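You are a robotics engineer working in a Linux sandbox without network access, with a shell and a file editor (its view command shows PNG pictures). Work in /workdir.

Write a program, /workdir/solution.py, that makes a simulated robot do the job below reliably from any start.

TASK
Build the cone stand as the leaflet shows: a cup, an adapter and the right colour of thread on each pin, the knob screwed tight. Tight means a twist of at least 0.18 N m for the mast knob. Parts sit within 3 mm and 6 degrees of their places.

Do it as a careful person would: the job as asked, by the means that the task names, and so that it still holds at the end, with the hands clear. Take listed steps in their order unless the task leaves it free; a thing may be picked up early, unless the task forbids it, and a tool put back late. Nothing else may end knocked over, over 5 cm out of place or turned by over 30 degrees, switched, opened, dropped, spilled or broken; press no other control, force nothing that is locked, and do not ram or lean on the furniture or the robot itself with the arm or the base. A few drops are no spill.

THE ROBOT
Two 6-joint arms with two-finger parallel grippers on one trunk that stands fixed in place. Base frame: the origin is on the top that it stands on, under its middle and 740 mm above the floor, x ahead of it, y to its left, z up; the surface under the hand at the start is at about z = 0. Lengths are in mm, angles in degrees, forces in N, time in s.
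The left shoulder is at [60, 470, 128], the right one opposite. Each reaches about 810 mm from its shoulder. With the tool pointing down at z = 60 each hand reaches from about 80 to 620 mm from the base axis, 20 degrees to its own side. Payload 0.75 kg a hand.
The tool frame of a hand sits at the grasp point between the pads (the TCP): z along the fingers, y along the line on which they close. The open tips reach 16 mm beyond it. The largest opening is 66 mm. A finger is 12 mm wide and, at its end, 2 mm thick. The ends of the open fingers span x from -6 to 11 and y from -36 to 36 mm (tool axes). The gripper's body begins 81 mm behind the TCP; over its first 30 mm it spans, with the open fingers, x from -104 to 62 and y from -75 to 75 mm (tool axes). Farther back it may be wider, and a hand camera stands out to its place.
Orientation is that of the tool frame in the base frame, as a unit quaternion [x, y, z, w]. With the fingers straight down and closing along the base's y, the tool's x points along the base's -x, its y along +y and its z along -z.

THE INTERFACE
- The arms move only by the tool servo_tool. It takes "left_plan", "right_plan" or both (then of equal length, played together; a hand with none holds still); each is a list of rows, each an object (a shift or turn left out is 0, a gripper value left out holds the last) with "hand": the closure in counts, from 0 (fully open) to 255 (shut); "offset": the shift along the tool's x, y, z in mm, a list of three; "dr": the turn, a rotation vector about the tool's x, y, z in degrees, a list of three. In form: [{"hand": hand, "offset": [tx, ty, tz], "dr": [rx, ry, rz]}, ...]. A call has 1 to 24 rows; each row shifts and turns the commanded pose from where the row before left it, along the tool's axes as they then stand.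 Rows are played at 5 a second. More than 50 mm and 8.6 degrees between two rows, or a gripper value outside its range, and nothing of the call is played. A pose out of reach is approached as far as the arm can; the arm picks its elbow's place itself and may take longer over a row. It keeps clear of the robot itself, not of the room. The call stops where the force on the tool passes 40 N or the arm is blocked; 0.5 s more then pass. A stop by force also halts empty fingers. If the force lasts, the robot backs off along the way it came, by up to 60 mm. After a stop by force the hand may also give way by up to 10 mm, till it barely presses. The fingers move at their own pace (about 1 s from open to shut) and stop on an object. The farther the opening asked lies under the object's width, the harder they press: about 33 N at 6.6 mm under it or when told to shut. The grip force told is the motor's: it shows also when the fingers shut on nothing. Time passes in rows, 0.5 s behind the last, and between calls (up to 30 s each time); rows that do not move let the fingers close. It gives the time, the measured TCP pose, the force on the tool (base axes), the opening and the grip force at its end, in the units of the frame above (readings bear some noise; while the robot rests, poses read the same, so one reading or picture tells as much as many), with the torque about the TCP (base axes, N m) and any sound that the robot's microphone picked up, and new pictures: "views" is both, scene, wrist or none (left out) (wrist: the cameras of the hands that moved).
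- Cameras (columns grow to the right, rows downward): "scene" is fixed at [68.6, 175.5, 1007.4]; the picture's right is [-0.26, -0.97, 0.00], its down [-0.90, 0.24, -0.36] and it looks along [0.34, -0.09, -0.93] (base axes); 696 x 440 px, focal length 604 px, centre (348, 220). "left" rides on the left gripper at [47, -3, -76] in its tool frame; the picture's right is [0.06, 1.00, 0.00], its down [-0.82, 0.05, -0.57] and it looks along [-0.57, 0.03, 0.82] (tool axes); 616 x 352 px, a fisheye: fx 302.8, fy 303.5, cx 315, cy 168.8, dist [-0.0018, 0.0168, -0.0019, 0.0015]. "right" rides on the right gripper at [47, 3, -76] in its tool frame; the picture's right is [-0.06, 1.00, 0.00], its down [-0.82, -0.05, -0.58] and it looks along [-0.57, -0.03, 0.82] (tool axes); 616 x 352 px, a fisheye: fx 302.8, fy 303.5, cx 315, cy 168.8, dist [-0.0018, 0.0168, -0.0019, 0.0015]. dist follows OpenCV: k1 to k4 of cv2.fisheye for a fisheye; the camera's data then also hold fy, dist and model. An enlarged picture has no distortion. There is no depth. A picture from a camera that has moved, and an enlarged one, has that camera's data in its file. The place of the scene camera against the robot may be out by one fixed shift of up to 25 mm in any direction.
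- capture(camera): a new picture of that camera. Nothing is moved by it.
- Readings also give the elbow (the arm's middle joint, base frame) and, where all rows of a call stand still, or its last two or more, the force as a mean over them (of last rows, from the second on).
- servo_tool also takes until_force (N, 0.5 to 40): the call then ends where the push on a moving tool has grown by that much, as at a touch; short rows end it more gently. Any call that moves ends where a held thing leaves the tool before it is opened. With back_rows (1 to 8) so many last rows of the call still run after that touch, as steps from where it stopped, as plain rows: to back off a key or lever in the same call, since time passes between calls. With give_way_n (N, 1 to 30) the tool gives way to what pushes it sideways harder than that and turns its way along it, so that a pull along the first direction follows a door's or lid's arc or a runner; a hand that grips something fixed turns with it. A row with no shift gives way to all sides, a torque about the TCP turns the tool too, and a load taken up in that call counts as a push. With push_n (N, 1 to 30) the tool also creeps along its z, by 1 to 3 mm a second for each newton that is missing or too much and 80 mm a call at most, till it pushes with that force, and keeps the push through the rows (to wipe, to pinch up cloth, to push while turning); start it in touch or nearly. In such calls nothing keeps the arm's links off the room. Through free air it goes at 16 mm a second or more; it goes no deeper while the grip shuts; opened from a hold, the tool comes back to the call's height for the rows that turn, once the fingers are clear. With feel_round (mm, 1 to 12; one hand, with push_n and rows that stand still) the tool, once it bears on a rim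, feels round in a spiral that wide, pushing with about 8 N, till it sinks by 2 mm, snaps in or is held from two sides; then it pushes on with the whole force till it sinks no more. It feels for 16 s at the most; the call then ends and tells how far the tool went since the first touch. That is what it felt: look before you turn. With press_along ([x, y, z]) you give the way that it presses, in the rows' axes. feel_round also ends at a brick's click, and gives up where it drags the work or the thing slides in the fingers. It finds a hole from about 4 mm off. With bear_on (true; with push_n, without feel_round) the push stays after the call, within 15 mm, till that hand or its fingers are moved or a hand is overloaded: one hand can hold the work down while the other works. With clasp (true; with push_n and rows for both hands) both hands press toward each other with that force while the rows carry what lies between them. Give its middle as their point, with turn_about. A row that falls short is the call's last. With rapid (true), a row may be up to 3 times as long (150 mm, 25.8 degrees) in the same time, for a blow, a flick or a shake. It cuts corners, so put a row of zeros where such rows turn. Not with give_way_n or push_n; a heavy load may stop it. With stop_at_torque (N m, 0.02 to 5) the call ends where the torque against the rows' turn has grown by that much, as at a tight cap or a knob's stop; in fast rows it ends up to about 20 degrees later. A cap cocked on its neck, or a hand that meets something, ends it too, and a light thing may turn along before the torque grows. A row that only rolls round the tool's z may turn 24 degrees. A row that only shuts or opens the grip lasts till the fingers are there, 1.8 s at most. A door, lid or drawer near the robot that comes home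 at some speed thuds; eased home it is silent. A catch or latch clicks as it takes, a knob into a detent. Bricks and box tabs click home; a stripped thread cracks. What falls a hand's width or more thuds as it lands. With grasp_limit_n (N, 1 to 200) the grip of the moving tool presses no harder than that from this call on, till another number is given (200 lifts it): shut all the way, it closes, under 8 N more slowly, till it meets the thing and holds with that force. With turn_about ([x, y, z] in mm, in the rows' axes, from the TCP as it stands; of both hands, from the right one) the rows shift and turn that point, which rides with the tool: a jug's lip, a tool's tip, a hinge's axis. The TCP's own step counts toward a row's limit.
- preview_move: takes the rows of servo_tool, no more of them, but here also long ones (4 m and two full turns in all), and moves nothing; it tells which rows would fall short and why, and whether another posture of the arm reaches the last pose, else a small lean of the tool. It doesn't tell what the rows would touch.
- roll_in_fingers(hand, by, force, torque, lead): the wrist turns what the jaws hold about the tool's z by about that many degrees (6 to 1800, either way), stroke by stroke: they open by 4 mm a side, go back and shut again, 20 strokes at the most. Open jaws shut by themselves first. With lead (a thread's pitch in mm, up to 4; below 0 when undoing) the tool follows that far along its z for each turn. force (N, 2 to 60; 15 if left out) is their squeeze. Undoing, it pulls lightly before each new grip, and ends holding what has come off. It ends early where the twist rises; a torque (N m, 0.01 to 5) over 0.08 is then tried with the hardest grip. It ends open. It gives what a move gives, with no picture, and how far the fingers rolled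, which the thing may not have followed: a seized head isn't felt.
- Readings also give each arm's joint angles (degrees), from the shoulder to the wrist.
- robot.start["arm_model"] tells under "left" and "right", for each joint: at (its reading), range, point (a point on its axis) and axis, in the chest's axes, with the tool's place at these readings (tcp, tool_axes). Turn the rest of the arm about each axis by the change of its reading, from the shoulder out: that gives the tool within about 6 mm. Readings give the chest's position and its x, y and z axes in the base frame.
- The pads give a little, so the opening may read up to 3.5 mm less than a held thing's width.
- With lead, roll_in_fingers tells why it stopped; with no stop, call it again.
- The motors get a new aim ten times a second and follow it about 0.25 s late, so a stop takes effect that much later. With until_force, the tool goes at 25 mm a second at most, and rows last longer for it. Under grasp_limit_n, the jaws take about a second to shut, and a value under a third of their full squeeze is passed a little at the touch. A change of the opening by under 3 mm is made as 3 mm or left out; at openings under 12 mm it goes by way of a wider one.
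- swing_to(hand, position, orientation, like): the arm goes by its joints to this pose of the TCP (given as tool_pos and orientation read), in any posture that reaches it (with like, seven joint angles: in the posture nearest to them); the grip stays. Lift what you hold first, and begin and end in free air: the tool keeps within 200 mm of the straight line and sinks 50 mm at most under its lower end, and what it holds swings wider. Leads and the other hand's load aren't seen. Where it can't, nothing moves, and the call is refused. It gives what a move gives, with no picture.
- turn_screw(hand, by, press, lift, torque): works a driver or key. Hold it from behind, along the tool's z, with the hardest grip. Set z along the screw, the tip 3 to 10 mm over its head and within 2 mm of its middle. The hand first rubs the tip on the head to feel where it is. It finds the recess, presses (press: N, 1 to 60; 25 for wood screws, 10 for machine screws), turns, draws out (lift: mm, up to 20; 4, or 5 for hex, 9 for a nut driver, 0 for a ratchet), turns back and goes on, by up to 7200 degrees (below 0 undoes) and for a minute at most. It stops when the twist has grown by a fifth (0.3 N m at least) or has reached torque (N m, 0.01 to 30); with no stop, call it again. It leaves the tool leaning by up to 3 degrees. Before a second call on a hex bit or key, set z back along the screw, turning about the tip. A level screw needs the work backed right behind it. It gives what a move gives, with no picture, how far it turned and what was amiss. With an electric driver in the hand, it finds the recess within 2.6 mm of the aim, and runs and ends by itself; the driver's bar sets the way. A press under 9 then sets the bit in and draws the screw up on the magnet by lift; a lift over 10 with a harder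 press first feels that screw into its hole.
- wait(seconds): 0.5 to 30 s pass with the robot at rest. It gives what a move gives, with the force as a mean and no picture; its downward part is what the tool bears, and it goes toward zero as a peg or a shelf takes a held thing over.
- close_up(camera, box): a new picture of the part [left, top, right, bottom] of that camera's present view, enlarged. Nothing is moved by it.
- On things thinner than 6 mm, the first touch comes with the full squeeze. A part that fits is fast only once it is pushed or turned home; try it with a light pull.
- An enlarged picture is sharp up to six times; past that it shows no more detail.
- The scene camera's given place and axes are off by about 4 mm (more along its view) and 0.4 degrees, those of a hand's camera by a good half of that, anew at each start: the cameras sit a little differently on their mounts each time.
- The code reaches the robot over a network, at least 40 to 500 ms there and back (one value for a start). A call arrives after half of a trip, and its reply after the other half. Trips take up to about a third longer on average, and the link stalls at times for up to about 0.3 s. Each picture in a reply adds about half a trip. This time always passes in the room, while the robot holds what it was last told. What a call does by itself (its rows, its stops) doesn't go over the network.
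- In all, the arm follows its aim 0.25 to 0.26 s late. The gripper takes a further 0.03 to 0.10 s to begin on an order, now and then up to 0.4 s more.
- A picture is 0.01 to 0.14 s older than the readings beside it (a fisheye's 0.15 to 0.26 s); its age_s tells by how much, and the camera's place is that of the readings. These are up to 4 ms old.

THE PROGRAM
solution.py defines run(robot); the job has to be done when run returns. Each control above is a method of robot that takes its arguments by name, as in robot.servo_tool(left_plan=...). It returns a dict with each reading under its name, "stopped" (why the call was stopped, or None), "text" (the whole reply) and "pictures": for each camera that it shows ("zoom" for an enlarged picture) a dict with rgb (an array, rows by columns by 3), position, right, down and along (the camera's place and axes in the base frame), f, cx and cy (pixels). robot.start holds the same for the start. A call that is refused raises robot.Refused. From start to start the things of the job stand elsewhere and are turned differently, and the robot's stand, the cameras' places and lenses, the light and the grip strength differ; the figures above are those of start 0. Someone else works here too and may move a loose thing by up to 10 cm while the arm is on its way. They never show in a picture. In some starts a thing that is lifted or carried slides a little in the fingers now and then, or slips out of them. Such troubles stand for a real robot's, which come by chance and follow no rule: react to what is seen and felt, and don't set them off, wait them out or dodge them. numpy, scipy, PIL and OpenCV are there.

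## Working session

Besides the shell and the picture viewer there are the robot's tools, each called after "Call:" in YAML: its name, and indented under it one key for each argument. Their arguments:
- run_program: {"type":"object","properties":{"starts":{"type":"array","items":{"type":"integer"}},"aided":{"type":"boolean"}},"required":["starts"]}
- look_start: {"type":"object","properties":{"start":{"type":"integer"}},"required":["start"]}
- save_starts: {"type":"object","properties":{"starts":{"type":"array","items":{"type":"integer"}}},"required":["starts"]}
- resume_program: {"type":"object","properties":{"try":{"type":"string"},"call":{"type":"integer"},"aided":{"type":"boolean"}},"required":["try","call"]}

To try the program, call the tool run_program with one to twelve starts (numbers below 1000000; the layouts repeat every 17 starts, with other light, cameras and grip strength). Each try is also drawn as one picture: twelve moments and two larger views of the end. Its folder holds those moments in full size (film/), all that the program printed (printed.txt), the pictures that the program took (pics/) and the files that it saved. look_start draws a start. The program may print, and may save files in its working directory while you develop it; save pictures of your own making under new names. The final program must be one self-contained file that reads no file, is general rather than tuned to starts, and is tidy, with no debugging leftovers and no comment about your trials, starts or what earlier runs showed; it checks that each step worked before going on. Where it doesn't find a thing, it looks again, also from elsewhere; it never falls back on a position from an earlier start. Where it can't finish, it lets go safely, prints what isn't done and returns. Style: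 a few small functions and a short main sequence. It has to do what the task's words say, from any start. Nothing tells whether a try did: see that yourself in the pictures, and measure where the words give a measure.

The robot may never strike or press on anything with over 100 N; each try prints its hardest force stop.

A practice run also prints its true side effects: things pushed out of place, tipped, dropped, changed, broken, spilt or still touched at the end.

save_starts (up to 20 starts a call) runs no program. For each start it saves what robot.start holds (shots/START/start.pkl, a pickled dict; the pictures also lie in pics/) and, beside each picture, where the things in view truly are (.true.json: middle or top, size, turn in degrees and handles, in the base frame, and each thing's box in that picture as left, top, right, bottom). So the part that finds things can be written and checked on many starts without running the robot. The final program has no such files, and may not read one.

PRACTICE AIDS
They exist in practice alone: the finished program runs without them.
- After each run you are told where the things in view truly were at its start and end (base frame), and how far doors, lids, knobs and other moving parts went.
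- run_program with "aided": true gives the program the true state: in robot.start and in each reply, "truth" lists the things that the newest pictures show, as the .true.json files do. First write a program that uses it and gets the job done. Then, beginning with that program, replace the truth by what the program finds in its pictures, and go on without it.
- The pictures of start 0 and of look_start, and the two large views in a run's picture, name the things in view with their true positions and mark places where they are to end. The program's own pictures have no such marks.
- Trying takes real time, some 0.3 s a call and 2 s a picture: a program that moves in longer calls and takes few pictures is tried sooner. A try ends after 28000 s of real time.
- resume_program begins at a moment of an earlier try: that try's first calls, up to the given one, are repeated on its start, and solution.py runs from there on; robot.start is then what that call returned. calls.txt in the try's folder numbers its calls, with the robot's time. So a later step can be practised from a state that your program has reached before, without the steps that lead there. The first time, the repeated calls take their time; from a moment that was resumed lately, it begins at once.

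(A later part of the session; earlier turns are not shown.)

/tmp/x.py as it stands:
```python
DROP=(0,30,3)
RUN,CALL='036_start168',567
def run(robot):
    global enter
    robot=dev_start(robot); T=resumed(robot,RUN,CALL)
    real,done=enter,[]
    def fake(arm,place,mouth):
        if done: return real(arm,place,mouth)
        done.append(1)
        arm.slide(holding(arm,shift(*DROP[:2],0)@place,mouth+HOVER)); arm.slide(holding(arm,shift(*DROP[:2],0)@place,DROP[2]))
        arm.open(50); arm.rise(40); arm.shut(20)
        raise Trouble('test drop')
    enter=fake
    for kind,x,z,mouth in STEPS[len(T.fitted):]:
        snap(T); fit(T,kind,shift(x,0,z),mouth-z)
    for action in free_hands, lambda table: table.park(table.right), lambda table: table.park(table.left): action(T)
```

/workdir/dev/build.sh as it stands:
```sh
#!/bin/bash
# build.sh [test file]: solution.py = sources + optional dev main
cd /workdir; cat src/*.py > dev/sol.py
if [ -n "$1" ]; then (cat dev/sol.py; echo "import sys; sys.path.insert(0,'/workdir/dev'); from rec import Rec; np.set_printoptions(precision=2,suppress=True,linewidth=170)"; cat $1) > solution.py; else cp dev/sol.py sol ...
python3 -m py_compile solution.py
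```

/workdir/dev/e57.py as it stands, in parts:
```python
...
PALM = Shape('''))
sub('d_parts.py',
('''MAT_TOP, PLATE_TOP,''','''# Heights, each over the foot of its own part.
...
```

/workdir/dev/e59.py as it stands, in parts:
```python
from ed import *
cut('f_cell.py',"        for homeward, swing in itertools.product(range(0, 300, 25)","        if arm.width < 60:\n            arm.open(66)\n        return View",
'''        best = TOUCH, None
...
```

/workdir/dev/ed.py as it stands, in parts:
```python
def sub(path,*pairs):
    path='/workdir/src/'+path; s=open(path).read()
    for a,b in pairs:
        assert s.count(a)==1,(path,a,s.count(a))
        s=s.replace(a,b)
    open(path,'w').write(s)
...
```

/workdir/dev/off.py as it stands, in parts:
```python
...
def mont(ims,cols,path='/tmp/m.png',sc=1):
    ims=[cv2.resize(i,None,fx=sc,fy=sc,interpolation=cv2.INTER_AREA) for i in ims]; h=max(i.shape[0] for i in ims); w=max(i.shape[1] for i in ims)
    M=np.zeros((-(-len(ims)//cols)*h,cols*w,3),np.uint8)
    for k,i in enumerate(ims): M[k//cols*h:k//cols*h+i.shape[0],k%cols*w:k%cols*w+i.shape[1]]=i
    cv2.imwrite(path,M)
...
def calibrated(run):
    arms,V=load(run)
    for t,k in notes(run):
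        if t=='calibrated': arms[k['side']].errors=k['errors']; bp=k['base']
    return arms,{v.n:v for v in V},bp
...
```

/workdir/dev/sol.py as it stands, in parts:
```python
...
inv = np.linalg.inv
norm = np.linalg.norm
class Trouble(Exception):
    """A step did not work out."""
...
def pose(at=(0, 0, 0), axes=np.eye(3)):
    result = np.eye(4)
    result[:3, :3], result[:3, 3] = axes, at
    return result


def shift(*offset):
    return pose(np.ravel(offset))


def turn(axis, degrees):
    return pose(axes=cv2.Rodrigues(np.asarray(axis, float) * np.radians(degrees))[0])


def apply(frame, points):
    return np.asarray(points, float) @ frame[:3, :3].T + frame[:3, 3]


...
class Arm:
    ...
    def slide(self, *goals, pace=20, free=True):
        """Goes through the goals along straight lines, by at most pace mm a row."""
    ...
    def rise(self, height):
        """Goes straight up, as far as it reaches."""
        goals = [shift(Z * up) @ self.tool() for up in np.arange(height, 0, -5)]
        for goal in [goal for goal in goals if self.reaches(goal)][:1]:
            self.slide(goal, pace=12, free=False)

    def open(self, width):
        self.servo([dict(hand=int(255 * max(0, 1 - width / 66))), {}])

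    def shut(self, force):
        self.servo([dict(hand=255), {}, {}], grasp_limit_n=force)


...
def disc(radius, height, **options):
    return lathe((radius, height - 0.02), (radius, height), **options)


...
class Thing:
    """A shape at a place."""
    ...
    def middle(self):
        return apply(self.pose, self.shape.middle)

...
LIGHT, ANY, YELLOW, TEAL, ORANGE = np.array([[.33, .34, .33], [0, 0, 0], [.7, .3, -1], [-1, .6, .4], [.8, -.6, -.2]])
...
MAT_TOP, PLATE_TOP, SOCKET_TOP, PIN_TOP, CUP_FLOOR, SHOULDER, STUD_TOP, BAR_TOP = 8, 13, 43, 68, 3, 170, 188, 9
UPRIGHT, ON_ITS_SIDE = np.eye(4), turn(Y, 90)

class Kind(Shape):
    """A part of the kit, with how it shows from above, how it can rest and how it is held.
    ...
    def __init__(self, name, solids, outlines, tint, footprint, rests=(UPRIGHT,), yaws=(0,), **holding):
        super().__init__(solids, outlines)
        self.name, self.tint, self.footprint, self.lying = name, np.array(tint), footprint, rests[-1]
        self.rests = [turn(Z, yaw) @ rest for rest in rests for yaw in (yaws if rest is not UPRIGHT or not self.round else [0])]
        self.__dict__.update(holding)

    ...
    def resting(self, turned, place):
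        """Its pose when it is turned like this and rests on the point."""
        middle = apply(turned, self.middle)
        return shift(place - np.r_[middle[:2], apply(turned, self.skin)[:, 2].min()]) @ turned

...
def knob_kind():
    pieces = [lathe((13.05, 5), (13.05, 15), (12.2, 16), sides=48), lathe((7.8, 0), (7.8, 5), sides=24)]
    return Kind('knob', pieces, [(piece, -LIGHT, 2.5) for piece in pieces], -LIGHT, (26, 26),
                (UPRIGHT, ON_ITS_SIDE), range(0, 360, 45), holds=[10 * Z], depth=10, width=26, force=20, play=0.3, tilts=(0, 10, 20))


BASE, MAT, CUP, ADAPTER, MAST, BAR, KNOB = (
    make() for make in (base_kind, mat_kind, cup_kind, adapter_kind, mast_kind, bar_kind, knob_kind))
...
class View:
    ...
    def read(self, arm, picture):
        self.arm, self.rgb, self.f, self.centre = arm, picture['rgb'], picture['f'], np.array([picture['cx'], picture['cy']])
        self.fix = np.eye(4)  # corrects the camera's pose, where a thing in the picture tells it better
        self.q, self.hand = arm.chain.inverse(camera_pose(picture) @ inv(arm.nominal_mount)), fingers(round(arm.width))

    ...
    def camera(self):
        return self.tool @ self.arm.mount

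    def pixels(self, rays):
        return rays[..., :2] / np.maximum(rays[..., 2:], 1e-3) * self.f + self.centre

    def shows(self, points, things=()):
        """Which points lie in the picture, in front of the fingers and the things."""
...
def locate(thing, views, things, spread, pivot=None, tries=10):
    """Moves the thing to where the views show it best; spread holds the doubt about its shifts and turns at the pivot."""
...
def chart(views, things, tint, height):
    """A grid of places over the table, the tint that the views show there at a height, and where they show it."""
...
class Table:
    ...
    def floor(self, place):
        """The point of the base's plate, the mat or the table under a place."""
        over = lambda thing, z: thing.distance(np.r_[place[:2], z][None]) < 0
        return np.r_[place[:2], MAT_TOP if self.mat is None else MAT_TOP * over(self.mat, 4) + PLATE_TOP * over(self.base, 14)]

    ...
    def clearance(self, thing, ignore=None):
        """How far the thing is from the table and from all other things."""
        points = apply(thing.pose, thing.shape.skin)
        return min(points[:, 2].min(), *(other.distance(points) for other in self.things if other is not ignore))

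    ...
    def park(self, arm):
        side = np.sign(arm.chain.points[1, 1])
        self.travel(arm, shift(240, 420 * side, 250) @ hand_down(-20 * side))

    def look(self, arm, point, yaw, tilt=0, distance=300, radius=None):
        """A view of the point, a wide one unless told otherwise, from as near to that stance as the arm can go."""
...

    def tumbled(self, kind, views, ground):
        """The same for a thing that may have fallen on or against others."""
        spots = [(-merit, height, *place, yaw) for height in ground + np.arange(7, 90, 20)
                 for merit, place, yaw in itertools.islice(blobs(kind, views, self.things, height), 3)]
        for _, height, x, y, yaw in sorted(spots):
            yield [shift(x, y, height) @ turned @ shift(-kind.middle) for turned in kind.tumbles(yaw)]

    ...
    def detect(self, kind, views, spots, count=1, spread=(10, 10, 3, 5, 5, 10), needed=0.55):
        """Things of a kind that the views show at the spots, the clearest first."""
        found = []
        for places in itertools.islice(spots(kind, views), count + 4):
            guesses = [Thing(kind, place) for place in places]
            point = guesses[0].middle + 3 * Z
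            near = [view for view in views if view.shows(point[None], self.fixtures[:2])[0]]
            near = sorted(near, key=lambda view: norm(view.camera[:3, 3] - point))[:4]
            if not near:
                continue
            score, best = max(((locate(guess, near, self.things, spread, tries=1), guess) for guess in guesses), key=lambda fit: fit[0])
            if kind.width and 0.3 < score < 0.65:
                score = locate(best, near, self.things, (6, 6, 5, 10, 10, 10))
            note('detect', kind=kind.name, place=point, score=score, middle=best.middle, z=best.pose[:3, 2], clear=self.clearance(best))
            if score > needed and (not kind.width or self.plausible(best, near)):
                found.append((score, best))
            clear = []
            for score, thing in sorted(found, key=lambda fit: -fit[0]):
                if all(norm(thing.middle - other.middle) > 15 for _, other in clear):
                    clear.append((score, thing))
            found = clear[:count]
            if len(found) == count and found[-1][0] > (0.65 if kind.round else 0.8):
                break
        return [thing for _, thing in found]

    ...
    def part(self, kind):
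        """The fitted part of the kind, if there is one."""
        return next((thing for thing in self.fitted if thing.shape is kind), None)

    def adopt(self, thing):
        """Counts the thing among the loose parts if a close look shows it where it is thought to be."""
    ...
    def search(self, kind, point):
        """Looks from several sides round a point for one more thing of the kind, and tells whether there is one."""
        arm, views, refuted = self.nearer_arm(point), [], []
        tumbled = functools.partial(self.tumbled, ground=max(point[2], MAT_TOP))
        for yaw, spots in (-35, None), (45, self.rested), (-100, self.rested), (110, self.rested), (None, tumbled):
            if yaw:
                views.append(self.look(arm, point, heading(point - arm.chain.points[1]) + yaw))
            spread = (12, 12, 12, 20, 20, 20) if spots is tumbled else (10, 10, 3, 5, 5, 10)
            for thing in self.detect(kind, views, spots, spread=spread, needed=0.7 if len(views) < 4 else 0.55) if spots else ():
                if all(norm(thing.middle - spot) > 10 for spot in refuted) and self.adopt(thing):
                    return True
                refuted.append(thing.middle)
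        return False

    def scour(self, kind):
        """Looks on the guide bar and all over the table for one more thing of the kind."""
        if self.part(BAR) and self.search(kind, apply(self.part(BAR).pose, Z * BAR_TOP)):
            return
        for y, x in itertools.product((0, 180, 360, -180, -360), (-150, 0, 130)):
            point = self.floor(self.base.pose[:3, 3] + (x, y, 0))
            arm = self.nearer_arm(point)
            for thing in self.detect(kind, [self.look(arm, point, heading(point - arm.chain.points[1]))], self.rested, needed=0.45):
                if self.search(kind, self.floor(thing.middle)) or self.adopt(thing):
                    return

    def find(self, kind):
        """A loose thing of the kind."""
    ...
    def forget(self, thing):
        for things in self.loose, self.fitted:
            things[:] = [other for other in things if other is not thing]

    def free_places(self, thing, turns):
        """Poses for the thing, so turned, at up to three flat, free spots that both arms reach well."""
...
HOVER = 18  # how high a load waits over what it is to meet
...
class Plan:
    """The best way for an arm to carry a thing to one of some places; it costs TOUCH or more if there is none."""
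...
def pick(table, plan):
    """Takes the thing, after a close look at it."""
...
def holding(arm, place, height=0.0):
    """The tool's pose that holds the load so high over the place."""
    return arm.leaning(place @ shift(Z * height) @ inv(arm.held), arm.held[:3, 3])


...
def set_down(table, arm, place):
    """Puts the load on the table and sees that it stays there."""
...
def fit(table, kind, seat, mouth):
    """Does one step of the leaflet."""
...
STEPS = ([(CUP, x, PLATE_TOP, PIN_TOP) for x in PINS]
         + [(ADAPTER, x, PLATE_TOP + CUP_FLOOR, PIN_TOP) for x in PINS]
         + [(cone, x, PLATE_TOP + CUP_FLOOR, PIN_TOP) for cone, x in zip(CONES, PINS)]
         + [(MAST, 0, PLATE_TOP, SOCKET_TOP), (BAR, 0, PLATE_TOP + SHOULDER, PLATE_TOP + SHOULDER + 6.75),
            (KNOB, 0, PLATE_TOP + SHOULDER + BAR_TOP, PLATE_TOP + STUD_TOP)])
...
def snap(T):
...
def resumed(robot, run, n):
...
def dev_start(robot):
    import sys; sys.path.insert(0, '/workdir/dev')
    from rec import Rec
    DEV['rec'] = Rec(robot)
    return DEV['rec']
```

```bash
cd /workdir; grep -vE "^\S+ +fit " runs/040_start168/log.txt | cut -c1-190 | head -90
```

```text
0 calibrated side=left errors=[ 0.06 -0.03  0.9   0.07  0.34  0.01  0.04 -0.06 -0.43  1.47 -0.37  0.37  1.51  0.88  0.2   0.19  0.08 -0.02] base=[376.63  45.36   8.     0.     0.   -90.42]
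0 calibrated side=right errors=[-6.1  -4.28  0.1   0.54  0.64 -0.23 -1.4  -0.21 -0.56  3.51  0.04  0.43  0.68 -0.3  -0.6  -0.15  0.19  0.01] base=[376.63  45.36   8.     0.     0.   -90.42]
567 snap fitted=14
567 plan kind=knob side=left cost=6.21 grasp=[ -3.42   0.    19.4    0.   160.     0.  ] start=[211.61 -89.84   8.27   1.13   0.48  -0.12] end=[376.63  45.36 200.     0.     0.   -90.42]
578 shut miss=[-0.65  0.91 -0.6   0.03 -0.01 -0.02] width=24.90 force=18.50
592 TROUBLE what=test drop
613 detect kind=knob place=[422. 369.  11.] score=0.49 middle=[417.45 375.48  12.01] z=[-0.08  1.    0.03] clear=-6.06
613 detect kind=knob place=[ 164. -420.   11.] score=0.41 middle=[ 152.89 -430.02   16.04] z=[-0.02  1.    0.01] clear=3.18
613 detect kind=knob place=[530.  51.  11.] score=0.34 middle=[524.55  53.77   7.46] z=[0.01 0.01 1.  ] clear=-3.60
613 detect kind=knob place=[359. 192.  32.] score=0.46 middle=[358.41 191.05  18.17] z=[-0.   -0.98 -0.21] clear=-5.61
613 detect kind=knob place=[407. 186.  32.] score=0.51 middle=[409.23 181.93  33.55] z=[-1.    0.02  0.08] clear=-0.10
617 detect kind=knob place=[422. 369.  11.] score=0.49 middle=[417.45 375.48  12.01] z=[-0.08  1.    0.03] clear=-6.06
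617 detect kind=knob place=[ 164. -420.   11.] score=0.41 middle=[ 152.89 -430.02   16.04] z=[-0.02  1.    0.01] clear=3.18
617 detect kind=knob place=[158. -24.  11.] score=0.65 middle=[164.   -20.61  11.9 ] z=[ 0.02  1.   -0.03] clear=-1.12
617 detect kind=knob place=[212. 324.  11.] score=0.29 middle=[210.84 322.47  12.97] z=[-0.7   0.71 -0.02] clear=-2.73
617 detect kind=knob place=[ 170. -285.   11.] score=0.00 middle=[ 174.78 -282.57   12.01] z=[ 0.01  1.   -0.  ] clear=-0.85
621 detect kind=knob place=[557. 282.  11.] score=0.00 middle=[557. 282.   8.] z=[0. 0. 1.] clear=0.00
621 detect kind=knob place=[158. -24.  11.] score=0.65 middle=[164.   -20.61  11.9 ] z=[ 0.02  1.   -0.03] clear=-1.12
621 detect kind=knob place=[ 164. -420.   11.] score=0.41 middle=[ 152.89 -430.02   16.04] z=[-0.02  1.    0.01] clear=3.18
621 detect kind=knob place=[464. 366.  11.] score=0.56 middle=[464.19 372.1   13.72] z=[-0.06 -1.    0.  ] clear=-2.67
621 detect kind=knob place=[506. 309.  19.] score=0.64 middle=[504.5  310.15  21.08] z=[0.76 0.65 0.04] clear=0.13
628 detect kind=knob place=[359.  30.  31.] score=0.44 middle=[360.73  26.46  23.3 ] z=[0.07 0.23 0.97] clear=-6.27
628 detect kind=knob place=[ 416. -165.   71.] score=0.66 middle=[ 421.47 -159.35   62.61] z=[-0.71  0.7  -0.14] clear=25.00
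628 detect kind=knob place=[554. -21.  91.] score=0.43 middle=[555.43 -17.18  88.95] z=[-0.01 -1.   -0.08] clear=1.14
628 detect kind=knob place=[353. -36.  31.] score=0.53 middle=[359.17 -36.58  24.95] z=[-0.92 -0.37  0.15] clear=-6.20
628 detect kind=knob place=[ 428. -183.   51.] score=0.62 middle=[ 425.8  -180.87   47.68] z=[-0.73  0.68 -0.07] clear=25.00
634 detect kind=knob place=[491.  15.  19.] score=0.00 middle=[491.  15.  16.] z=[0. 0. 1.] clear=0.00
634 detect kind=knob place=[359. 129.  32.] score=0.51 middle=[356.17 129.13  32.57] z=[-1.    0.03  0.  ] clear=-0.88
634 detect kind=knob place=[359. 192.  32.] score=0.48 middle=[360.74 191.01  26.22] z=[ 0.04 -0.98 -0.19] clear=-6.07
634 detect kind=knob place=[416. -45.  19.] score=0.00 middle=[416. -45.  16.] z=[0. 0. 1.] clear=-5.00
634 detect kind=knob place=[533.  90.  11.] score=0.30 middle=[532.97  95.86  13.3 ] z=[ 0.72 -0.69 -0.02] clear=-2.37
638 detect kind=knob place=[359. 192.  32.] score=0.48 middle=[357.9  190.76  25.12] z=[-0.01 -0.98 -0.18] clear=-5.82
638 detect kind=knob place=[401. 126.  32.] score=0.41 middle=[395.61 131.02  32.26] z=[ 0.85 -0.52 -0.06] clear=-1.56
638 detect kind=knob place=[410. -45.  32.] score=0.44 middle=[406.3  -47.84  34.84] z=[0.98 0.01 0.17] clear=1.08
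638 detect kind=knob place=[440. 366.  11.] score=0.45 middle=[449.51 374.5   15.14] z=[-1.    0.03  0.01] clear=-9.28
638 detect kind=knob place=[209. 315.  11.] score=0.48 middle=[213.12 314.05  12.33] z=[ 0.81 -0.59  0.05] clear=-2.53
642 detect kind=knob place=[221. 369.  11.] score=0.58 middle=[227.29 375.18   8.66] z=[-0.02 -0.    1.  ] clear=-7.82
642 detect kind=knob place=[467. 369.  11.] score=0.69 middle=[474.3  368.9   13.27] z=[-1.   -0.06  0.02] clear=-3.97
642 detect kind=knob place=[380. 369.  11.] score=0.68 middle=[375.47 371.97  12.94] z=[ 0.02 -1.    0.01] clear=-1.53
642 detect kind=knob place=[431. 369.  11.] score=0.53 middle=[436.75 367.16  13.55] z=[-0.98 -0.19  0.04] clear=-3.66
642 detect kind=knob place=[359. 192.  32.] score=0.50 middle=[357.99 190.41  23.1 ] z=[-0.   -0.96 -0.28] clear=-5.82
642 detect kind=knob place=[ 257. -420.  250.] score=0.60 middle=[ 252.41 -424.67  255.02] z=[-0.98  0.13 -0.13] clear=25.00
642 detect kind=knob place=[191. -84. 250.] score=0.59 middle=[191.54 -86.63 247.93] z=[ 0.25  0.87 -0.42] clear=25.00
642 detect kind=knob place=[677.  99. 290.] score=0.72 middle=[676.36  99.03 281.95] z=[0.25 0.   0.97] clear=3.68
642 TROUBLE what=there is no place to look from
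651 detect kind=knob place=[491.  15.  19.] score=0.00 middle=[491.  15.  16.] z=[0. 0. 1.] clear=0.00
651 detect kind=knob place=[359. 129.  32.] score=0.52 middle=[356.86 128.88  33.7 ] z=[-1.    0.05  0.07] clear=0.07
651 detect kind=knob place=[356. -39.  32.] score=0.60 middle=[354.49 -36.07  31.08] z=[-1.    0.01 -0.05] clear=-2.71
651 detect kind=knob place=[356. 189.  32.] score=0.47 middle=[355.13 190.45  24.36] z=[-0.03 -0.98 -0.17] clear=-5.19
651 detect kind=knob place=[413. -45.  32.] score=0.00 middle=[413. -45.  29.] z=[0. 0. 1.] clear=0.40
655 detect kind=knob place=[359. 192.  32.] score=0.51 middle=[361.39 190.58  25.12] z=[ 0.   -0.98 -0.19] clear=-5.80
655 detect kind=knob place=[206. 312.  11.] score=0.43 middle=[213.22 315.99  12.47] z=[ 0.77 -0.64  0.01] clear=-2.40
655 detect kind=knob place=[407. -45.  32.] score=0.47 middle=[405.3  -40.77  32.9 ] z=[-0.76  0.64  0.11] clear=-0.79
655 detect kind=knob place=[401. 126.  32.] score=0.45 middle=[394.67 126.56  34.03] z=[ 0.93 -0.35 -0.11] clear=-0.50
655 detect kind=knob place=[533.  18.  11.] score=0.55 middle=[540.7   18.46   6.66] z=[-0.95  0.02 -0.3 ] clear=-7.69
659 detect kind=knob place=[221. 369.  11.] score=0.65 middle=[225.57 374.99  13.2 ] z=[-0.08 -1.   -0.05] clear=-3.62
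659 detect kind=knob place=[467. 369.  11.] score=0.78 middle=[473.   375.49  13.46] z=[-1.   -0.04  0.01] clear=-10.49
659 detect kind=knob place=[380. 369.  11.] score=0.55 middle=[375.31 370.75  13.46] z=[-0.68 -0.73  0.07] clear=-3.84
659 detect kind=knob place=[416. 369.  11.] score=0.70 middle=[421.11 375.04  13.42] z=[-1.   -0.08  0.03] clear=-9.66
659 detect kind=knob place=[359. 192.  32.] score=0.50 middle=[355.72 185.29  23.68] z=[-0.01  0.97  0.23] clear=-6.19
659 detect kind=knob place=[ 254. -420.  250.] score=0.61 middle=[ 254.22 -424.9   257.56] z=[ 0.89  0.05 -0.46] clear=25.00
659 detect kind=knob place=[194. -81. 250.] score=0.61 middle=[195.81 -81.82 250.81] z=[ 0.21  0.87 -0.44] clear=25.00
659 detect kind=knob place=[518. 168. 270.] score=0.60 middle=[525.76 168.91 260.4 ] z=[ 0.39 -0.22  0.9 ] clear=25.00
659 detect kind=knob place=[698. 237. 290.] score=0.63 middle=[697.62 230.18 280.7 ] z=[ 0.53 -0.82 -0.22] clear=23.66
659 detect kind=knob place=[ 173. -108.  230.] score=0.63 middle=[ 173.38 -106.47  234.88] z=[ 0.39  0.85 -0.35] clear=25.00
662 detect kind=knob place=[338.  21.  19.] score=0.50 middle=[346.48  17.11  21.22] z=[-0.77  0.64 -0.02] clear=-5.88
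662 detect kind=knob place=[ 458. -162.   19.] score=0.43 middle=[ 443.21 -145.12   17.18] z=[-1.    0.01 -0.02] clear=-3.80
662 detect kind=knob place=[362. 192.  32.] score=0.36 middle=[358.87 184.42  32.31] z=[-0.69  0.72 -0.08] clear=-1.63
662 detect kind=knob place=[332. -81.  19.] score=0.60 middle=[343.86 -87.38  21.84] z=[-0.08  1.   -0.01] clear=-6.26
662 detect kind=knob place=[ 413. -111.   19.] score=0.00 middle=[ 413. -111.   16.] z=[0. 0. 1.] clear=-3.44
665 detect kind=knob place=[518. 219.  19.] score=0.56 middle=[518.72 221.19  21.11] z=[ 0.01  1.   -0.01] clear=0.18
665 detect kind=knob place=[ 518. -207.   19.] score=0.00 middle=[ 522.83 -207.53   16.39] z=[ 0.01 -0.    1.  ] clear=0.33
665 detect kind=knob place=[ 518. -279.   11.] score=0.29 middle=[ 514.06 -279.67   12.65] z=[-0.71  0.71  0.  ] clear=-3.07
665 detect kind=knob place=[ 518. -141.   19.] score=0.00 middle=[ 522.61 -141.39   16.36] z=[ 0.01 -0.    1.  ] clear=0.32
665 detect kind=knob place=[ 518. -243.   19.] score=0.00 middle=[ 522.95 -243.83   16.44] z=[ 0.01 -0.    1.  ] clear=0.37
668 detect kind=knob place=[407. 186.  32.] score=0.49 middle=[410.81 178.85  33.86] z=[-0.98  0.01  0.19] clear=0.07
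668 detect kind=knob place=[398. 126.  32.] score=0.29 middle=[393.75 123.21  34.35] z=[ 0.77  0.63 -0.  ] clear=0.09
668 detect kind=knob place=[413.  81.  32.] score=0.40 middle=[410.23  83.97  34.26] z=[-0.98 -0.02  0.18] clear=-0.52
668 detect kind=knob place=[ 530. -120.   11.] score=0.53 middle=[ 531.9  -117.63   13.62] z=[ 0.06 -1.    0.05] clear=-2.76
668 detect kind=knob place=[458. 126.  19.] score=0.40 middle=[471.85 121.05  21.16] z=[ 0.54 -0.84  0.09] clear=-3.66
674 detect kind=knob place=[407. 123.  32.] score=0.36 middle=[403.41 124.42  22.9 ] z=[-0.03 -0.01  1.  ] clear=-5.97
674 detect kind=knob place=[359. 129.  32.] score=0.43 middle=[357.21 129.26  28.23] z=[-1.   -0.01  0.1 ] clear=-5.44
674 detect kind=knob place=[ 374. -348.   11.] score=0.00 middle=[ 374. -348.    8.] z=[0. 0. 1.] clear=0.00
674 detect kind=knob place=[359. 192.  32.] score=0.42 middle=[353.51 186.65  35.68] z=[0.07 1.   0.02] clear=0.45
674 detect kind=knob place=[497. 132.  19.] score=0.57 middle=[496.8  121.62  15.97] z=[ 0.05 -0.98  0.19] clear=-3.80
678 detect kind=knob place=[ 128. -270.   11.] score=0.00 middle=[ 128. -270.    8.] z=[0. 0. 1.] clear=0.00
678 detect kind=knob place=[ 374. -348.   11.] score=0.00 middle=[ 374. -348.    8.] z=[0. 0. 1.] clear=0.00
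678 detect kind=knob place=[356. 192.  32.] score=0.39 middle=[351.34 190.64  28.24] z=[ 0.03 -0.97 -0.23] clear=-6.14
678 detect kind=knob place=[ 146. -372.   11.] score=0.00 middle=[ 146. -372.    8.] z=[0. 0. 1.] clear=0.00
678 detect kind=knob place=[155.  30.  11.] score=0.71 middle=[138.43  24.07  15.21] z=[ 0.05  1.   -0.02] clear=2.23
```

```bash
cd /workdir; sed -n 135,175p src/e_vision.py; cat dev/t52.py; cat src/c_shapes.py | sed -n 40,99p
```

```text
        shown = view.shows(points, [other for other in things if other is not thing])
        colours += list(view.colours(view.pixels(apply(inv(view.camera), points))[None])[0, shown])
    hue, saturation, _ = colorsys.rgb_to_hsv(*np.median(colours or [[255, 0, 255]], 0))
    return saturation < 0.3 if kind.hues is None else saturation > 0.1 and kind.hues[0] < (360 * hue + 60) % 360 - 60 < kind.hues[1]


def chart(views, things, tint, height):
    """A grid of places over the table, the tint that the views show there at a height, and where they show it."""
    grid = np.dstack(np.meshgrid(np.arange(80, 700, 3.0), np.arange(-420, 580, 3.0), [height]))
    total, weight = 0, 0
    for view in views:
        rays = apply(inv(view.camera), grid)
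        share = view.shows(grid.reshape(-1, 3), things).reshape(grid.shape[:2]) * (300 / norm(rays, axis=2)) ** 4
        total, weight = total + share * (view.colours(view.pixels(rays)) @ tint), weight + share
    seen, tones = weight > 0, total / (weight + 1e-9)
    return grid[..., :2], np.where(seen, tones, np.median(tones[seen])), seen


def contrast(tones, footprint, yaw=0):
    """At each place of a chart, how much a patch of that size stands out against the likest of its sides."""
    half, border, circular = np.array(footprint) / 2, np.clip(min(footprint) / 2, 7, 20), footprint[0] == footprint[1]
    span = np.arange(-(n := int(norm(half + border) / 3)), n + 1) * 3
    local = np.dstack(np.meshgrid(span, span)) @ turn(Z, yaw)[:2, :2]
    beyond = norm(local, axis=2) - half[0] if circular else (abs(local) - half).max(2)
    inside, ring = beyond < 0, (beyond >= 0) & (beyond < border)
    sides = [ring & (unit(local) @ way > 0.7 * circular) for way in ((0, 1), (0, -1), (1, 0), (-1, 0))[:4 if circular else 2]]
    return np.min([cv2.filter2D(tones, -1, inside / inside.sum() - side / side.sum()) for side in sides], 0)


def blobs(kind, views, things, height):
    """The contrasts, places and yaws of patches with the kind's tint and footprint, the likeliest first."""
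    grid, tones, seen = chart(views, things, kind.tint, height)
    yaws = [0] if kind.round else range(0, 180, 3)
    scores = [contrast(tones, kind.footprint, yaw) for yaw in yaws]
    if kind is CUP:  # in sunlight the mat is as bright as a cup, but the cup's hole still shows
        scores[0] += contrast(-tones, (7, 7))
    best, turns = np.max(scores, 0) * seen, np.argmax(scores, 0)
    while best.max() > 4:
        spot = np.unravel_index(best.argmax(), best.shape)
        yield best[spot], grid[spot], yaws[turns[spot]]
        best[norm(grid - grid[spot], axis=2) < max(30, min(kind.footprint) * 0.8)] = 0
from off import *
arms,V,bp=calibrated(sys.argv[1])
ims=[]
for n in map(int,sys.argv[2:]):
    im=V[n].rgb[...,::-1].copy(); cv2.putText(im,str(n),(3,16),0,.6,(255,0,255),2); ims.append(im)
mont(ims,2 if len(ims)<5 else 3,sc=1 if len(ims)<5 else .75)
        n = int(np.ceil(norm(triangle - np.roll(triangle, 1, 0), axis=1).max() / spacing))
        points.append(np.array([(i, j, n - i - j) for i in range(n + 1) for j in range(n + 1 - i)]) @ triangle / n)
    points = np.vstack(points)
    return points[np.unique(np.round(points / spacing), axis=0, return_index=True)[1]]


class Shape:
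    """Convex solids, which block the way and the sight, and outlines, which show in pictures."""

    def __init__(self, solids, outlines=()):
        """Takes the corners of each solid, and for each outline the arguments of edges()."""
        self.planes = [np.unique(ConvexHull(corners).equations.round(5), axis=0) for corners in solids]
        self.skin = np.vstack([skin(corners, max(7, np.ptp(corners, axis=0).max() / 30)) for corners in solids])
        self.bounds = self.skin.min(0), self.skin.max(0)
        self.middle, self.radius = np.mean(self.bounds, 0), norm(np.ptp(self.skin, axis=0)) / 2
        self.edges = np.vstack([edges(*outline) for outline in outlines]) if outlines else None


class Thing:
    """A shape at a place."""

    def __init__(self, shape, place):
        self.shape, self.pose = shape, place

    @property
    def middle(self):
        return apply(self.pose, self.shape.middle)

    def distance(self, points, most=25.0):
        """About how far the nearest of the points is from the thing."""
        local = apply(inv(self.pose), points)
        low, high = self.shape.bounds
        local = local[((local > low - most) & (local < high + most)).all(1)]
        return min((local @ planes[:, :3].T + planes[:, 3]).max(1).min(initial=most) for planes in self.shape.planes)

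    def hides(self, points, eye, margin):
        """Which of the points the thing, grown by the margin, hides from the eye."""
        points, eye = apply(inv(self.pose), points), apply(inv(self.pose), eye)
        near = norm(np.cross(unit(points - eye), self.shape.middle - eye), axis=1) < self.shape.radius + 3
        hidden = np.zeros(len(points), bool)
        for planes in self.shape.planes if near.any() else ():
            height = points[near] @ planes[:, :3].T + planes[:, 3] - margin
            sinking = (points[near] - eye) @ planes[:, :3].T + 1e-9
            enters = np.where(sinking > 0, height / sinking, 0).max(1, initial=0)
            leaves = np.where(sinking < 0, height / sinking, 1).min(1, initial=1)
            hidden[near] |= (enters < leaves) & (leaves < 1)
        return hidden


@functools.cache
def fingers(width):
    """The fingers in the tool frame, at a whole number of millimetres of opening."""
    finger = np.vstack([block((-6, 6), (0, 2), [16]), block((-28, 28), (1.5, 25), (-48, -58)), block((-24, 24), (2, 27), [-82])])
    return Shape([(finger + Y * width / 2) * (1, side, 1) for side in (-1, 1)])


# The gripper's body, its camera and the wrist, in the tool frame.
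PALM = Shape([block((-26, 26), (-77, 77), (-81, -113)), block((30, 64), (-14, 14), (-79, -113)),
              np.vstack([block([-106], (-28, 28), (-83, -118)), block([-25], (-28, 28), (-102, -152))]),
              block((-42, 42), (-44, 44), (-113, -230))])
```

```bash
cd /workdir/dev; cat > e60.py <<'E'
from ed import *
sub('f_cell.py',('''    def tumbled(self, kind, views, ground):
        """The same for a thing that may have fallen on or against others."""
        spots = [(-merit, height, *place, yaw) for height in ground + np.arange(7, 90, 20)
''','''    def perched(self, kind, views):
        """The same for a thing on the guide bar, where something hides the bar's colour."""
        top = self.part(BAR).pose @ shift(Z * BAR_TOP)
        grid, tones, seen = chart(views, [], TEAL, top[2, 3])
        local = apply(inv(top), np.dstack([grid, 0 * tones]))
        on_bar = seen & (abs(local[..., 0]) < 125) & (abs(local[..., 1]) < 8)
        for x in sorted(range(-120, 121, 10), key=lambda x: np.r_[tones[on_bar & (abs(local[..., 0] - x) < 12)], 50].mean()):
            yield [kind.resting(rest, apply(top, X * x)) for rest in kind.rests]

    def tumbled(self, kind, views):
        """The same for a thing that may have fallen on or against others."""
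        spots = [(-merit, height, *place, yaw) for height in MAT_TOP + np.arange(7, 100, 20)
'''),
('''        tumbled = functools.partial(self.tumbled, ground=max(point[2], MAT_TOP))
        for yaw, spots in (-35, None), (45, self.rested), (-100, self.rested), (110, self.rested), (None, tumbled):''',
'''        for yaw, spots in (-35, None), (45, self.rested), (-100, self.rested), (110, self.rested), (None, self.tumbled):'''),
('''(12, 12, 12, 20, 20, 20) if spots is tumbled else (10, 10, 3, 5, 5, 10)''','''(10, 10, 3, 5, 5, 10) if yaw else (12, 12, 12, 20, 20, 20)'''),
('''        if self.part(BAR) and self.search(kind, apply(self.part(BAR).pose, Z * BAR_TOP)):
            return
''','''        if self.part(BAR):
            views = [self.look(self.left, self.part(BAR).middle, yaw, 10, 240) for yaw in (-100, -10)]
            if any(self.adopt(thing) for thing in self.detect(kind, views, self.perched)):
                return
'''))
E
python e60.py; cat ../src/*.py > sol.py; cat > t62.py <<'E'
from off import *
class R(FakeRobot):
    Refused=KeyError
run='040_start168'
arms,V,bp=calibrated(run)
L=read('/workdir/runs/036_start168/rec.pkl'); T=resumed(R(L[0][2]),'036_start168',567); T.loose=[]
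print([n for n in V if 625<n<645])
views=[V[n] for n in V if 628<n<640]
for vs in [views[:2],views[1:],views[:1],views[2:]]:
    print([ (t.middle,t.pose[:3,2]) for t in T.detect(KNOB,vs,T.perched)])
mont([v.rgb[...,::-1].copy() for v in views],3,sc=.7)
E
python t62.py
```

```text
[628, 631, 634, 638, 642]
 detect kind=knob place=[376.78  65.36 211.  ] score=0.79 middle=[378.02  71.78 208.19] z=[0.   0.01 1.  ] clear=0.34
[(array([378.02,  71.78, 208.19]), array([0.  , 0.01, 1.  ]))]
 detect kind=knob place=[376.78  65.36 211.  ] score=0.72 middle=[378.36  71.54 207.54] z=[-0.02  0.01  1.  ] clear=-0.40
[(array([378.36,  71.54, 207.54]), array([-0.02,  0.01,  1.  ]))]
 detect kind=knob place=[376.78  65.36 211.  ] score=0.81 middle=[378.13  71.57 208.04] z=[-0.01  0.01  1.  ] clear=0.13
[(array([378.13,  71.57, 208.04]), array([-0.01,  0.01,  1.  ]))]
 detect kind=knob place=[376.78  65.36 211.  ] score=0.69 middle=[378.39  71.36 207.43] z=[-0.02  0.01  1.  ] clear=-0.54
[(array([378.39,  71.36, 207.43]), array([-0.02,  0.01,  1.  ]))]
```

View /tmp/m.png

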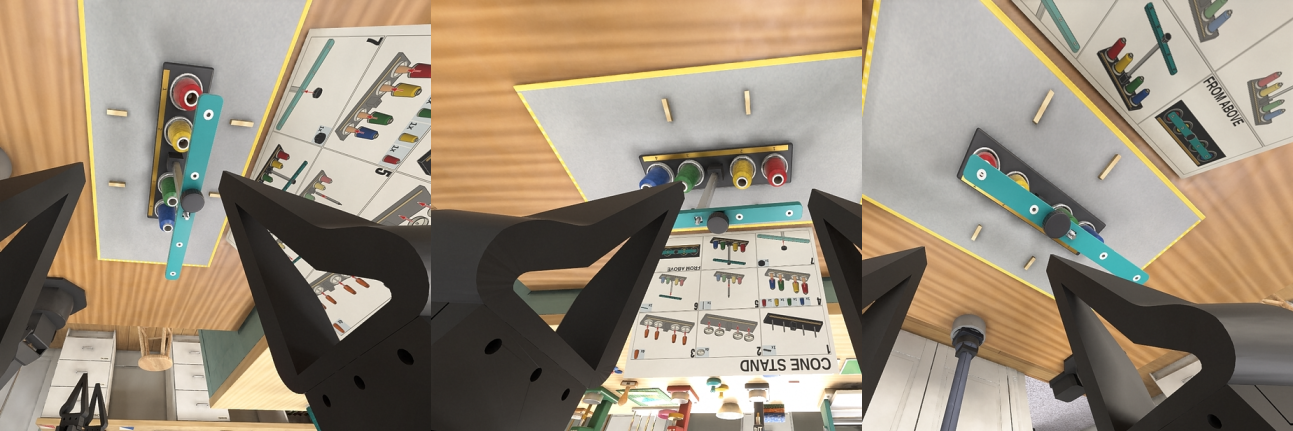

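```bash
cd /workdir/dev; cat > x_drop.py <<'E'
RUN,CALL='036_start168',567
def run(robot):
    global enter, persist
    robot=dev_start(robot); T=resumed(robot,RUN,CALL)
    real,done,keep=enter,[],persist
    persist=lambda t,a,r,n: keep(t,a,r,4)
    def fake(arm,place,mouth):
        if done: return real(arm,place,mouth)
        done.append(1)
        arm.slide(holding(arm,shift(*DROP[:2],0)@place,mouth+HOVER)); arm.slide(holding(arm,shift(*DROP[:2],0)@place,DROP[2]))
        arm.open(50); arm.rise(40); arm.shut(20)
        raise Trouble('test drop')
    enter=fake
    try:
        for kind,x,z,mouth in STEPS[len(T.fitted):]:
            snap(T); fit(T,kind,shift(x,0,z),mouth-z)
    except Trouble as t: print('gave up',t)
    for action in free_hands, lambda table: table.park(table.right), lambda table: table.park(table.left): action(T)
E
(echo "DROP=(0,30,3)"; cat x_drop.py) > /tmp/x.py; ./build.sh /tmp/x.py
```

```text
(no output)
```

Call:
resume_program:
  try: "036_start168"
  call: 567

```text
start 168: the program ran to its end; ended at 1553 s after 237 calls; force stops 0; side effects: none; picture: runs/041_start168/film.png
truly, at the start (base frame, mm): cone stand base middle [377.0, 50.0, 42.0], turned -90.0 degrees; spool cup middle [487.0, 255.0, 14.0], turned 90.0 degrees; cone adapter middle [322.0, 260.0, 26.0], turned 90.0 degrees; red embroidery cone middle [463.0, -246.0, 41.0], turned 128.0 degrees; spool cup middle [405.0, 255.0, 14.0], turned 90.0 degrees; cone adapter middle [254.0, 260.0, 26.0], turned 90.0 degrees; yellow embroidery cone middle [457.0, -155.0, 41.0], turned 90.0 degrees; spool cup middle [487.0, 335.0, 14.0], turned 90.0 degrees; cone adapter middle [322.0, 330.0, 26.0], turned 90.0 degrees; green embroidery cone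 middle [367.0, -233.0, 41.0], turned 90.0 degrees; spool cup middle [405.0, 335.0, 14.0], turned 90.0 degrees; cone adapter middle [254.0, 330.0, 26.0], turned 90.0 degrees; blue embroidery cone middle [367.0, -155.0, 41.0], turned 90.0 degrees; square mast middle [267.0, 46.0, 24.0], turned 130.0 degrees; thread guide bar middle [487.0, 50.0, 23.0], turned -90.0 degrees; mast knob middle [213.0, -87.0, 16.0], turned 171.0 degrees
truly, at the end (base frame, mm): cone stand base middle [377.0, 50.0, 42.0], turned -90.0 degrees; spool cup middle [377.0, 102.0, 27.0], turned 179.0 degrees; cone adapter middle [377.0, 164.0, 42.0], turned 89.0 degrees; red embroidery cone middle [377.0, 163.0, 57.0], turned -157.0 degrees; spool cup middle [378.0, 164.0, 27.0], turned 14.0 degrees; cone adapter middle [377.0, 102.0, 42.0], turned 71.0 degrees; yellow embroidery cone middle [377.0, 102.0, 57.0], turned 163.0 degrees; spool cup middle [377.0, -64.0, 27.0], turned -45.0 degrees; cone adapter middle [377.0, -64.0, 42.0], turned -16.0 degrees; green embroidery cone middle [377.0, -3.0, 57.0], turned 145.0 degrees; spool cup middle [377.0, -1.0, 27.0], turned -45.0 degrees; cone adapter middle [377.0, -2.0, 42.0], turned 29.0 degrees; blue embroidery cone middle [377.0, -65.0, 57.0], turned 58.0 degrees; square mast middle [377.0, 50.0, 115.0], turned -1.0 degrees; thread guide bar middle [377.0, 50.0, 195.0], turned -90.0 degrees; mast knob middle [377.0, 50.0, 208.0], turned -27.0 degrees
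Setback: test drop.
The knob is tight, at 0.24 N m.
```

```bash
cd /workdir/dev; cat > x_inv.py <<'E'
RUN,CALL='036_start168',567
def run(robot):
    global persist
    robot=dev_start(robot); T=resumed(robot,RUN,CALL)
    keep=persist
    persist=lambda t,a,r,n: keep(t,a,r,2)
    tilts = [0] + [way * tilt for tilt in (10, 20, 35, 45, 55, 70, 90, 110, 125, 140) for way in (1, -1)]
    def move(rest,yaws):
        thing=T.find(KNOB)
        places=T.free_places(thing,[turn(Z,y)@rest for y in yaws])
        plan=min((Plan(T,arm,thing,places,tilts,30) for arm in (T.left,T.right)),key=lambda p:p.cost)
        print('cost',plan.cost,plan.arm.side)
        pick(T,plan)
        try: set_down(T,plan.arm,plan.end)
        except Trouble as t: print(t); T.astray.clear()
        print(thing.middle,thing.pose[:3,2]); return thing
    try:
        move(KNOB.lying,(45,175,-45,-175))
        thing=move(turn(Y,180),(0,))
        point=thing.middle; T.forget(thing)
        snap(T)
        print(T.search(KNOB,T.floor(point)), [(t.middle,t.pose[:3,2]) for t in T.loose])
    except Trouble as t: print('gave up',t)
    for action in free_hands, lambda table: table.park(table.right), lambda table: table.park(table.left): action(T)
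E
./build.sh /workdir/dev/x_inv.py
```

```text
(no output)
```

Call:
resume_program:
  try: "036_start168"
  call: 567

```text
start 168: the program ran to its end; ended at 1236 s after 68 calls; force stops 0; side effects: none; picture: runs/042_start168/film.png
truly, at the start (base frame, mm): cone stand base middle [377.0, 50.0, 42.0], turned -90.0 degrees; spool cup middle [487.0, 255.0, 14.0], turned 90.0 degrees; cone adapter middle [322.0, 260.0, 26.0], turned 90.0 degrees; red embroidery cone middle [463.0, -246.0, 41.0], turned 128.0 degrees; spool cup middle [405.0, 255.0, 14.0], turned 90.0 degrees; cone adapter middle [254.0, 260.0, 26.0], turned 90.0 degrees; yellow embroidery cone middle [457.0, -155.0, 41.0], turned 90.0 degrees; spool cup middle [487.0, 335.0, 14.0], turned 90.0 degrees; cone adapter middle [322.0, 330.0, 26.0], turned 90.0 degrees; green embroidery cone middle [367.0, -233.0, 41.0], turned 90.0 degrees; spool cup middle [405.0, 335.0, 14.0], turned 90.0 degrees; cone adapter middle [254.0, 330.0, 26.0], turned 90.0 degrees; blue embroidery cone middle [367.0, -155.0, 41.0], turned 90.0 degrees; square mast middle [267.0, 46.0, 24.0], turned 130.0 degrees; thread guide bar middle [487.0, 50.0, 23.0], turned -90.0 degrees; mast knob middle [213.0, -87.0, 16.0], turned 171.0 degrees
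truly, at the end (base frame, mm): cone stand base middle [377.0, 50.0, 42.0], turned -90.0 degrees; spool cup middle [376.0, 102.0, 27.0], turned 179.0 degrees; red embroidery cone middle [377.0, 163.0, 57.0], turned -157.0 degrees; spool cup middle [377.0, 164.0, 27.0], turned 14.0 degrees; yellow embroidery cone middle [377.0, 102.0, 57.0], turned 163.0 degrees; spool cup middle [377.0, -64.0, 27.0], turned -45.0 degrees; green embroidery cone middle [377.0, -3.0, 57.0], turned 145.0 degrees; spool cup middle [377.0, -2.0, 27.0], turned -45.0 degrees; blue embroidery cone middle [377.0, -65.0, 57.0], turned 58.0 degrees; square mast middle [377.0, 50.0, 115.0], turned 0.0 degrees; thread guide bar middle [377.0, 50.0, 196.0], turned -89.0 degrees; mast knob middle [249.0, 43.0, 16.0], turned 110.0 degrees; red napkin middle [287.0, 472.0, 22.0], its own corners [[207.0, 559.0, 4.0], [227.0, 391.0, 21.0], [373.0, 395.0, 6.0], [367.0, 552.0, 4.0]], 40% lying open; napkin tray middle [377.0, 475.0, 20.0], turned -90.0 degrees; blue napkin middle [464.0, 475.0, 20.0], its own corners [[387.0, 541.0, 4.0], [379.0, 394.0, 6.0], [542.0, 391.0, 4.0], [545.0, 559.0, 22.0]], 41% lying open
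cost 15.71226446848235 right
[169.98 -61.91  12.97] [0.71 0.7  0.05]
cost 85.61981285446197 right
[250.57  40.27  15.97] [-0.01 -0.01 -1.  ]
True [(array([247.64,  40.33,  11.81]), array([ 0., -0.,  1.]))]
```

```bash
cd /workdir/dev; grep -E "fit (sight|adopt|gauge|detect)|detect|refound|snap" ../runs/042_start168/log.txt | tail -12 | cut -c1-150; cat > t63.py <<'E'
from off import *
arms,V,bp=calibrated('042_start168')
ns=sorted(V); print(ns)
ims=[]
for n in ns[-5:]:
    v=V[n]; p=v.pixels(apply(inv(v.camera),np.array([250.,40,16]))); d=norm(v.camera[:3,3]-[250,40,16]); h=int(v.f*30/d)
    im=cv2.getRectSubPix(v.rgb[...,::-1].copy(),(2*h,2*h),tuple(map(float,p))); im=cv2.resize(im,(300,300),interpolation=cv2.INTER_CUBIC); cv2.putText(im,str(n),(3,16),0,.6,(255,0,255),2); ims.append(im)
mont(ims,5)
E
python t63.py
```

```text
573   fit sight knob score=0.79 tries=10 moved=[ 0.97 -0.15  0.15 -0.26 -0.05  0.07]
583   fit gauge knob score=0.84 tries=2 moved=[ 0.89 -0.08  0.82 -0.06 -0.34  0.06]
589   fit sight knob score=0.82 tries=2 moved=[-0.21 -1.81 -1.37  1.83 -1.93 -0.25]
594   fit sight knob score=0.74 tries=10 moved=[ 0.93 -0.67 -0.36  1.42 -1.33  0.11]
604   fit gauge knob score=0.66 tries=10 moved=[ 1.58 -0.13  1.73  0.13 -0.08 -0.16]
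610   fit sight knob score=0.76 tries=10 moved=[ 0.32  0.02 -0.1  -0.56  0.65 -0.03]
610 snap fitted=14
619 detect kind=knob place=[248.  42.  19.] score=0.85 middle=[247.64  40.33  11.81] z=[ 0. -0.  1.] clear=-3.82
622   fit adopt knob score=0.55 tries=10 moved=[ 1.3  -0.46 -2.42 -0.16 -0.01 -0.16]
625   fit adopt knob score=0.83 tries=2 moved=[ 1.05  0.4  -0.89  0.15  0.99  0.07]
625 refound kind=knob middle=[247.64  40.33  11.81] z=[ 0. -0.  1.]
[573, 583, 589, 594, 604, 610, 616, 619, 622, 625]
```

View /tmp/m.png

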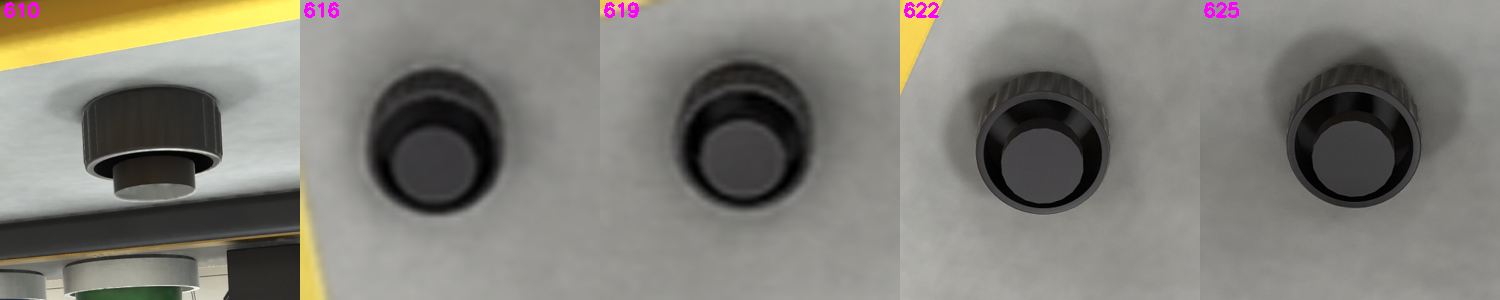

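```bash
cd /workdir/dev; cat > e61.py <<'E'
from ed import *
sub('d_parts.py',
('UPRIGHT, ON_ITS_SIDE = np.eye(4), turn(Y, 90)','UPRIGHT, ON_ITS_SIDE, UPSIDE_DOWN = np.eye(4), turn(Y, 90), turn(Y, 180)'),
('(yaws if rest is not UPRIGHT or not self.round else [0])','([0] if self.round and abs(rest[2, 2]) == 1 else yaws)'),
('''    return Kind('knob', pieces, [(piece, -LIGHT, 2.5) for piece in pieces], -LIGHT, (26, 26),
                (UPRIGHT, ON_ITS_SIDE), range(0, 360, 45), holds''','''    outlines = [(piece, -LIGHT, 2.5) for piece in pieces] + [(disc(11.8, 4.95, sides=36), -LIGHT, 2.5)]
    return Kind('knob', pieces, outlines, -LIGHT, (26, 26), (UPRIGHT, UPSIDE_DOWN, ON_ITS_SIDE), range(0, 360, 45),
                holds'''))
sub('f_cell.py',
('''            score, best = max(((locate(guess, near, self.things, spread, tries=1), guess) for guess in guesses), key=lambda fit: fit[0])
''','''            fits = [(locate(guess, near, self.things, spread, tries=1), guess) for guess in guesses]
            score, best = max(fits, key=lambda fit: fit[0] + (0.05 * min(0, self.clearance(fit[1]) + 1) if kind.width else 0))
'''))
E
python e61.py; cat ../src/*.py > sol.py; cat > t64.py <<'E'
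from off import *
import glob
class R(FakeRobot):
    Refused=KeyError
sol.note_fit=lambda *a: None
print(turn(Y,180)[2,2], len(KNOB.rests))
arms,V,bp=calibrated('042_start168')
L=read('/workdir/runs/036_start168/rec.pkl'); T=resumed(R(L[0][2]),'036_start168',567); T.loose=[]
def both(T,vs,p):
    out=[]
    for rest in KNOB.rests[:2]:
        t=Thing(KNOB,KNOB.resting(rest,p)); s=locate(t,vs,T.things,(10,10,3,5,5,10),tries=1); out+= [s,T.clearance(t)]
    return np.array(out)
for ns in (616,619),(616,),(619,),(622,),(625,):
    print(ns,both(T,[V[n] for n in ns],np.array([248.,42,8])))
T.detect(KNOB,[V[616],V[619]],T.rested)
sol.note=lambda *a,**k: None
for run in sorted(glob.glob('/workdir/runs/036_*')):
    run=run.split('/')[-1]; arms,V,bp=calibrated(run)
    n0=min(int(p.split('_')[-1][:-4]) for p in glob.glob(f'/workdir/runs/{run}/snap_*.pkl'))
    T=resumed(R(read(f'/workdir/runs/{run}/rec.pkl')[0][2]),run,n0)
    k=[t for t in T.loose if t.shape is KNOB][0]; T.forget(k)
    vs=[v for n,v in V.items() if n<=n0 and v.shows(k.middle[None]+3*Z,T.fixtures[:2])[0]]; vs=sorted(vs,key=lambda v: norm(v.camera[:3,3]-k.middle))[:4]
    print(run,len(vs),both(T,vs,T.floor(k.middle)))
E
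python t64.py
```

```text
-1.0 10
(616, 619) [ 0.85 -3.82  0.61  0.7 ]
(616,) [ 0.88 -2.99  0.72 -1.  ]
(619,) [ 0.81 -2.75  0.7  -0.86]
(622,) [ 0.86 -3.45  0.74 -1.57]
(625,) [ 0.83 -3.27  0.69 -1.56]
 detect kind=knob place=[248.  42.  19.] score=0.85 middle=[247.64  40.33  11.81] z=[ 0. -0.  1.] clear=-3.82
036_start123456 4 [ 0.95 -0.32  0.45  3.73]
036_start165 4 [ 0.95 -0.12  0.48  3.96]
036_start166 4 [ 0.79 -0.47  0.42  3.69]
036_start167 4 [ 0.5  -0.5   0.27  1.35]
036_start168 4 [0.94 0.1  0.59 3.86]
036_start169 4 [ 0.95 -0.49  0.49  3.47]
036_start2312 4 [ 0.94 -0.39  0.45  3.72]
036_start40017 4 [ 0.88 -0.2   0.44  3.79]
036_start500005 4 [ 0.9  -1.17  0.46  2.95]
036_start654321 4 [0.95 0.36 0.49 4.2 ]
036_start77777 4 [ 0.88 -0.71  0.44  3.44]
036_start999999 4 [0.96 0.12 0.51 4.08]
```

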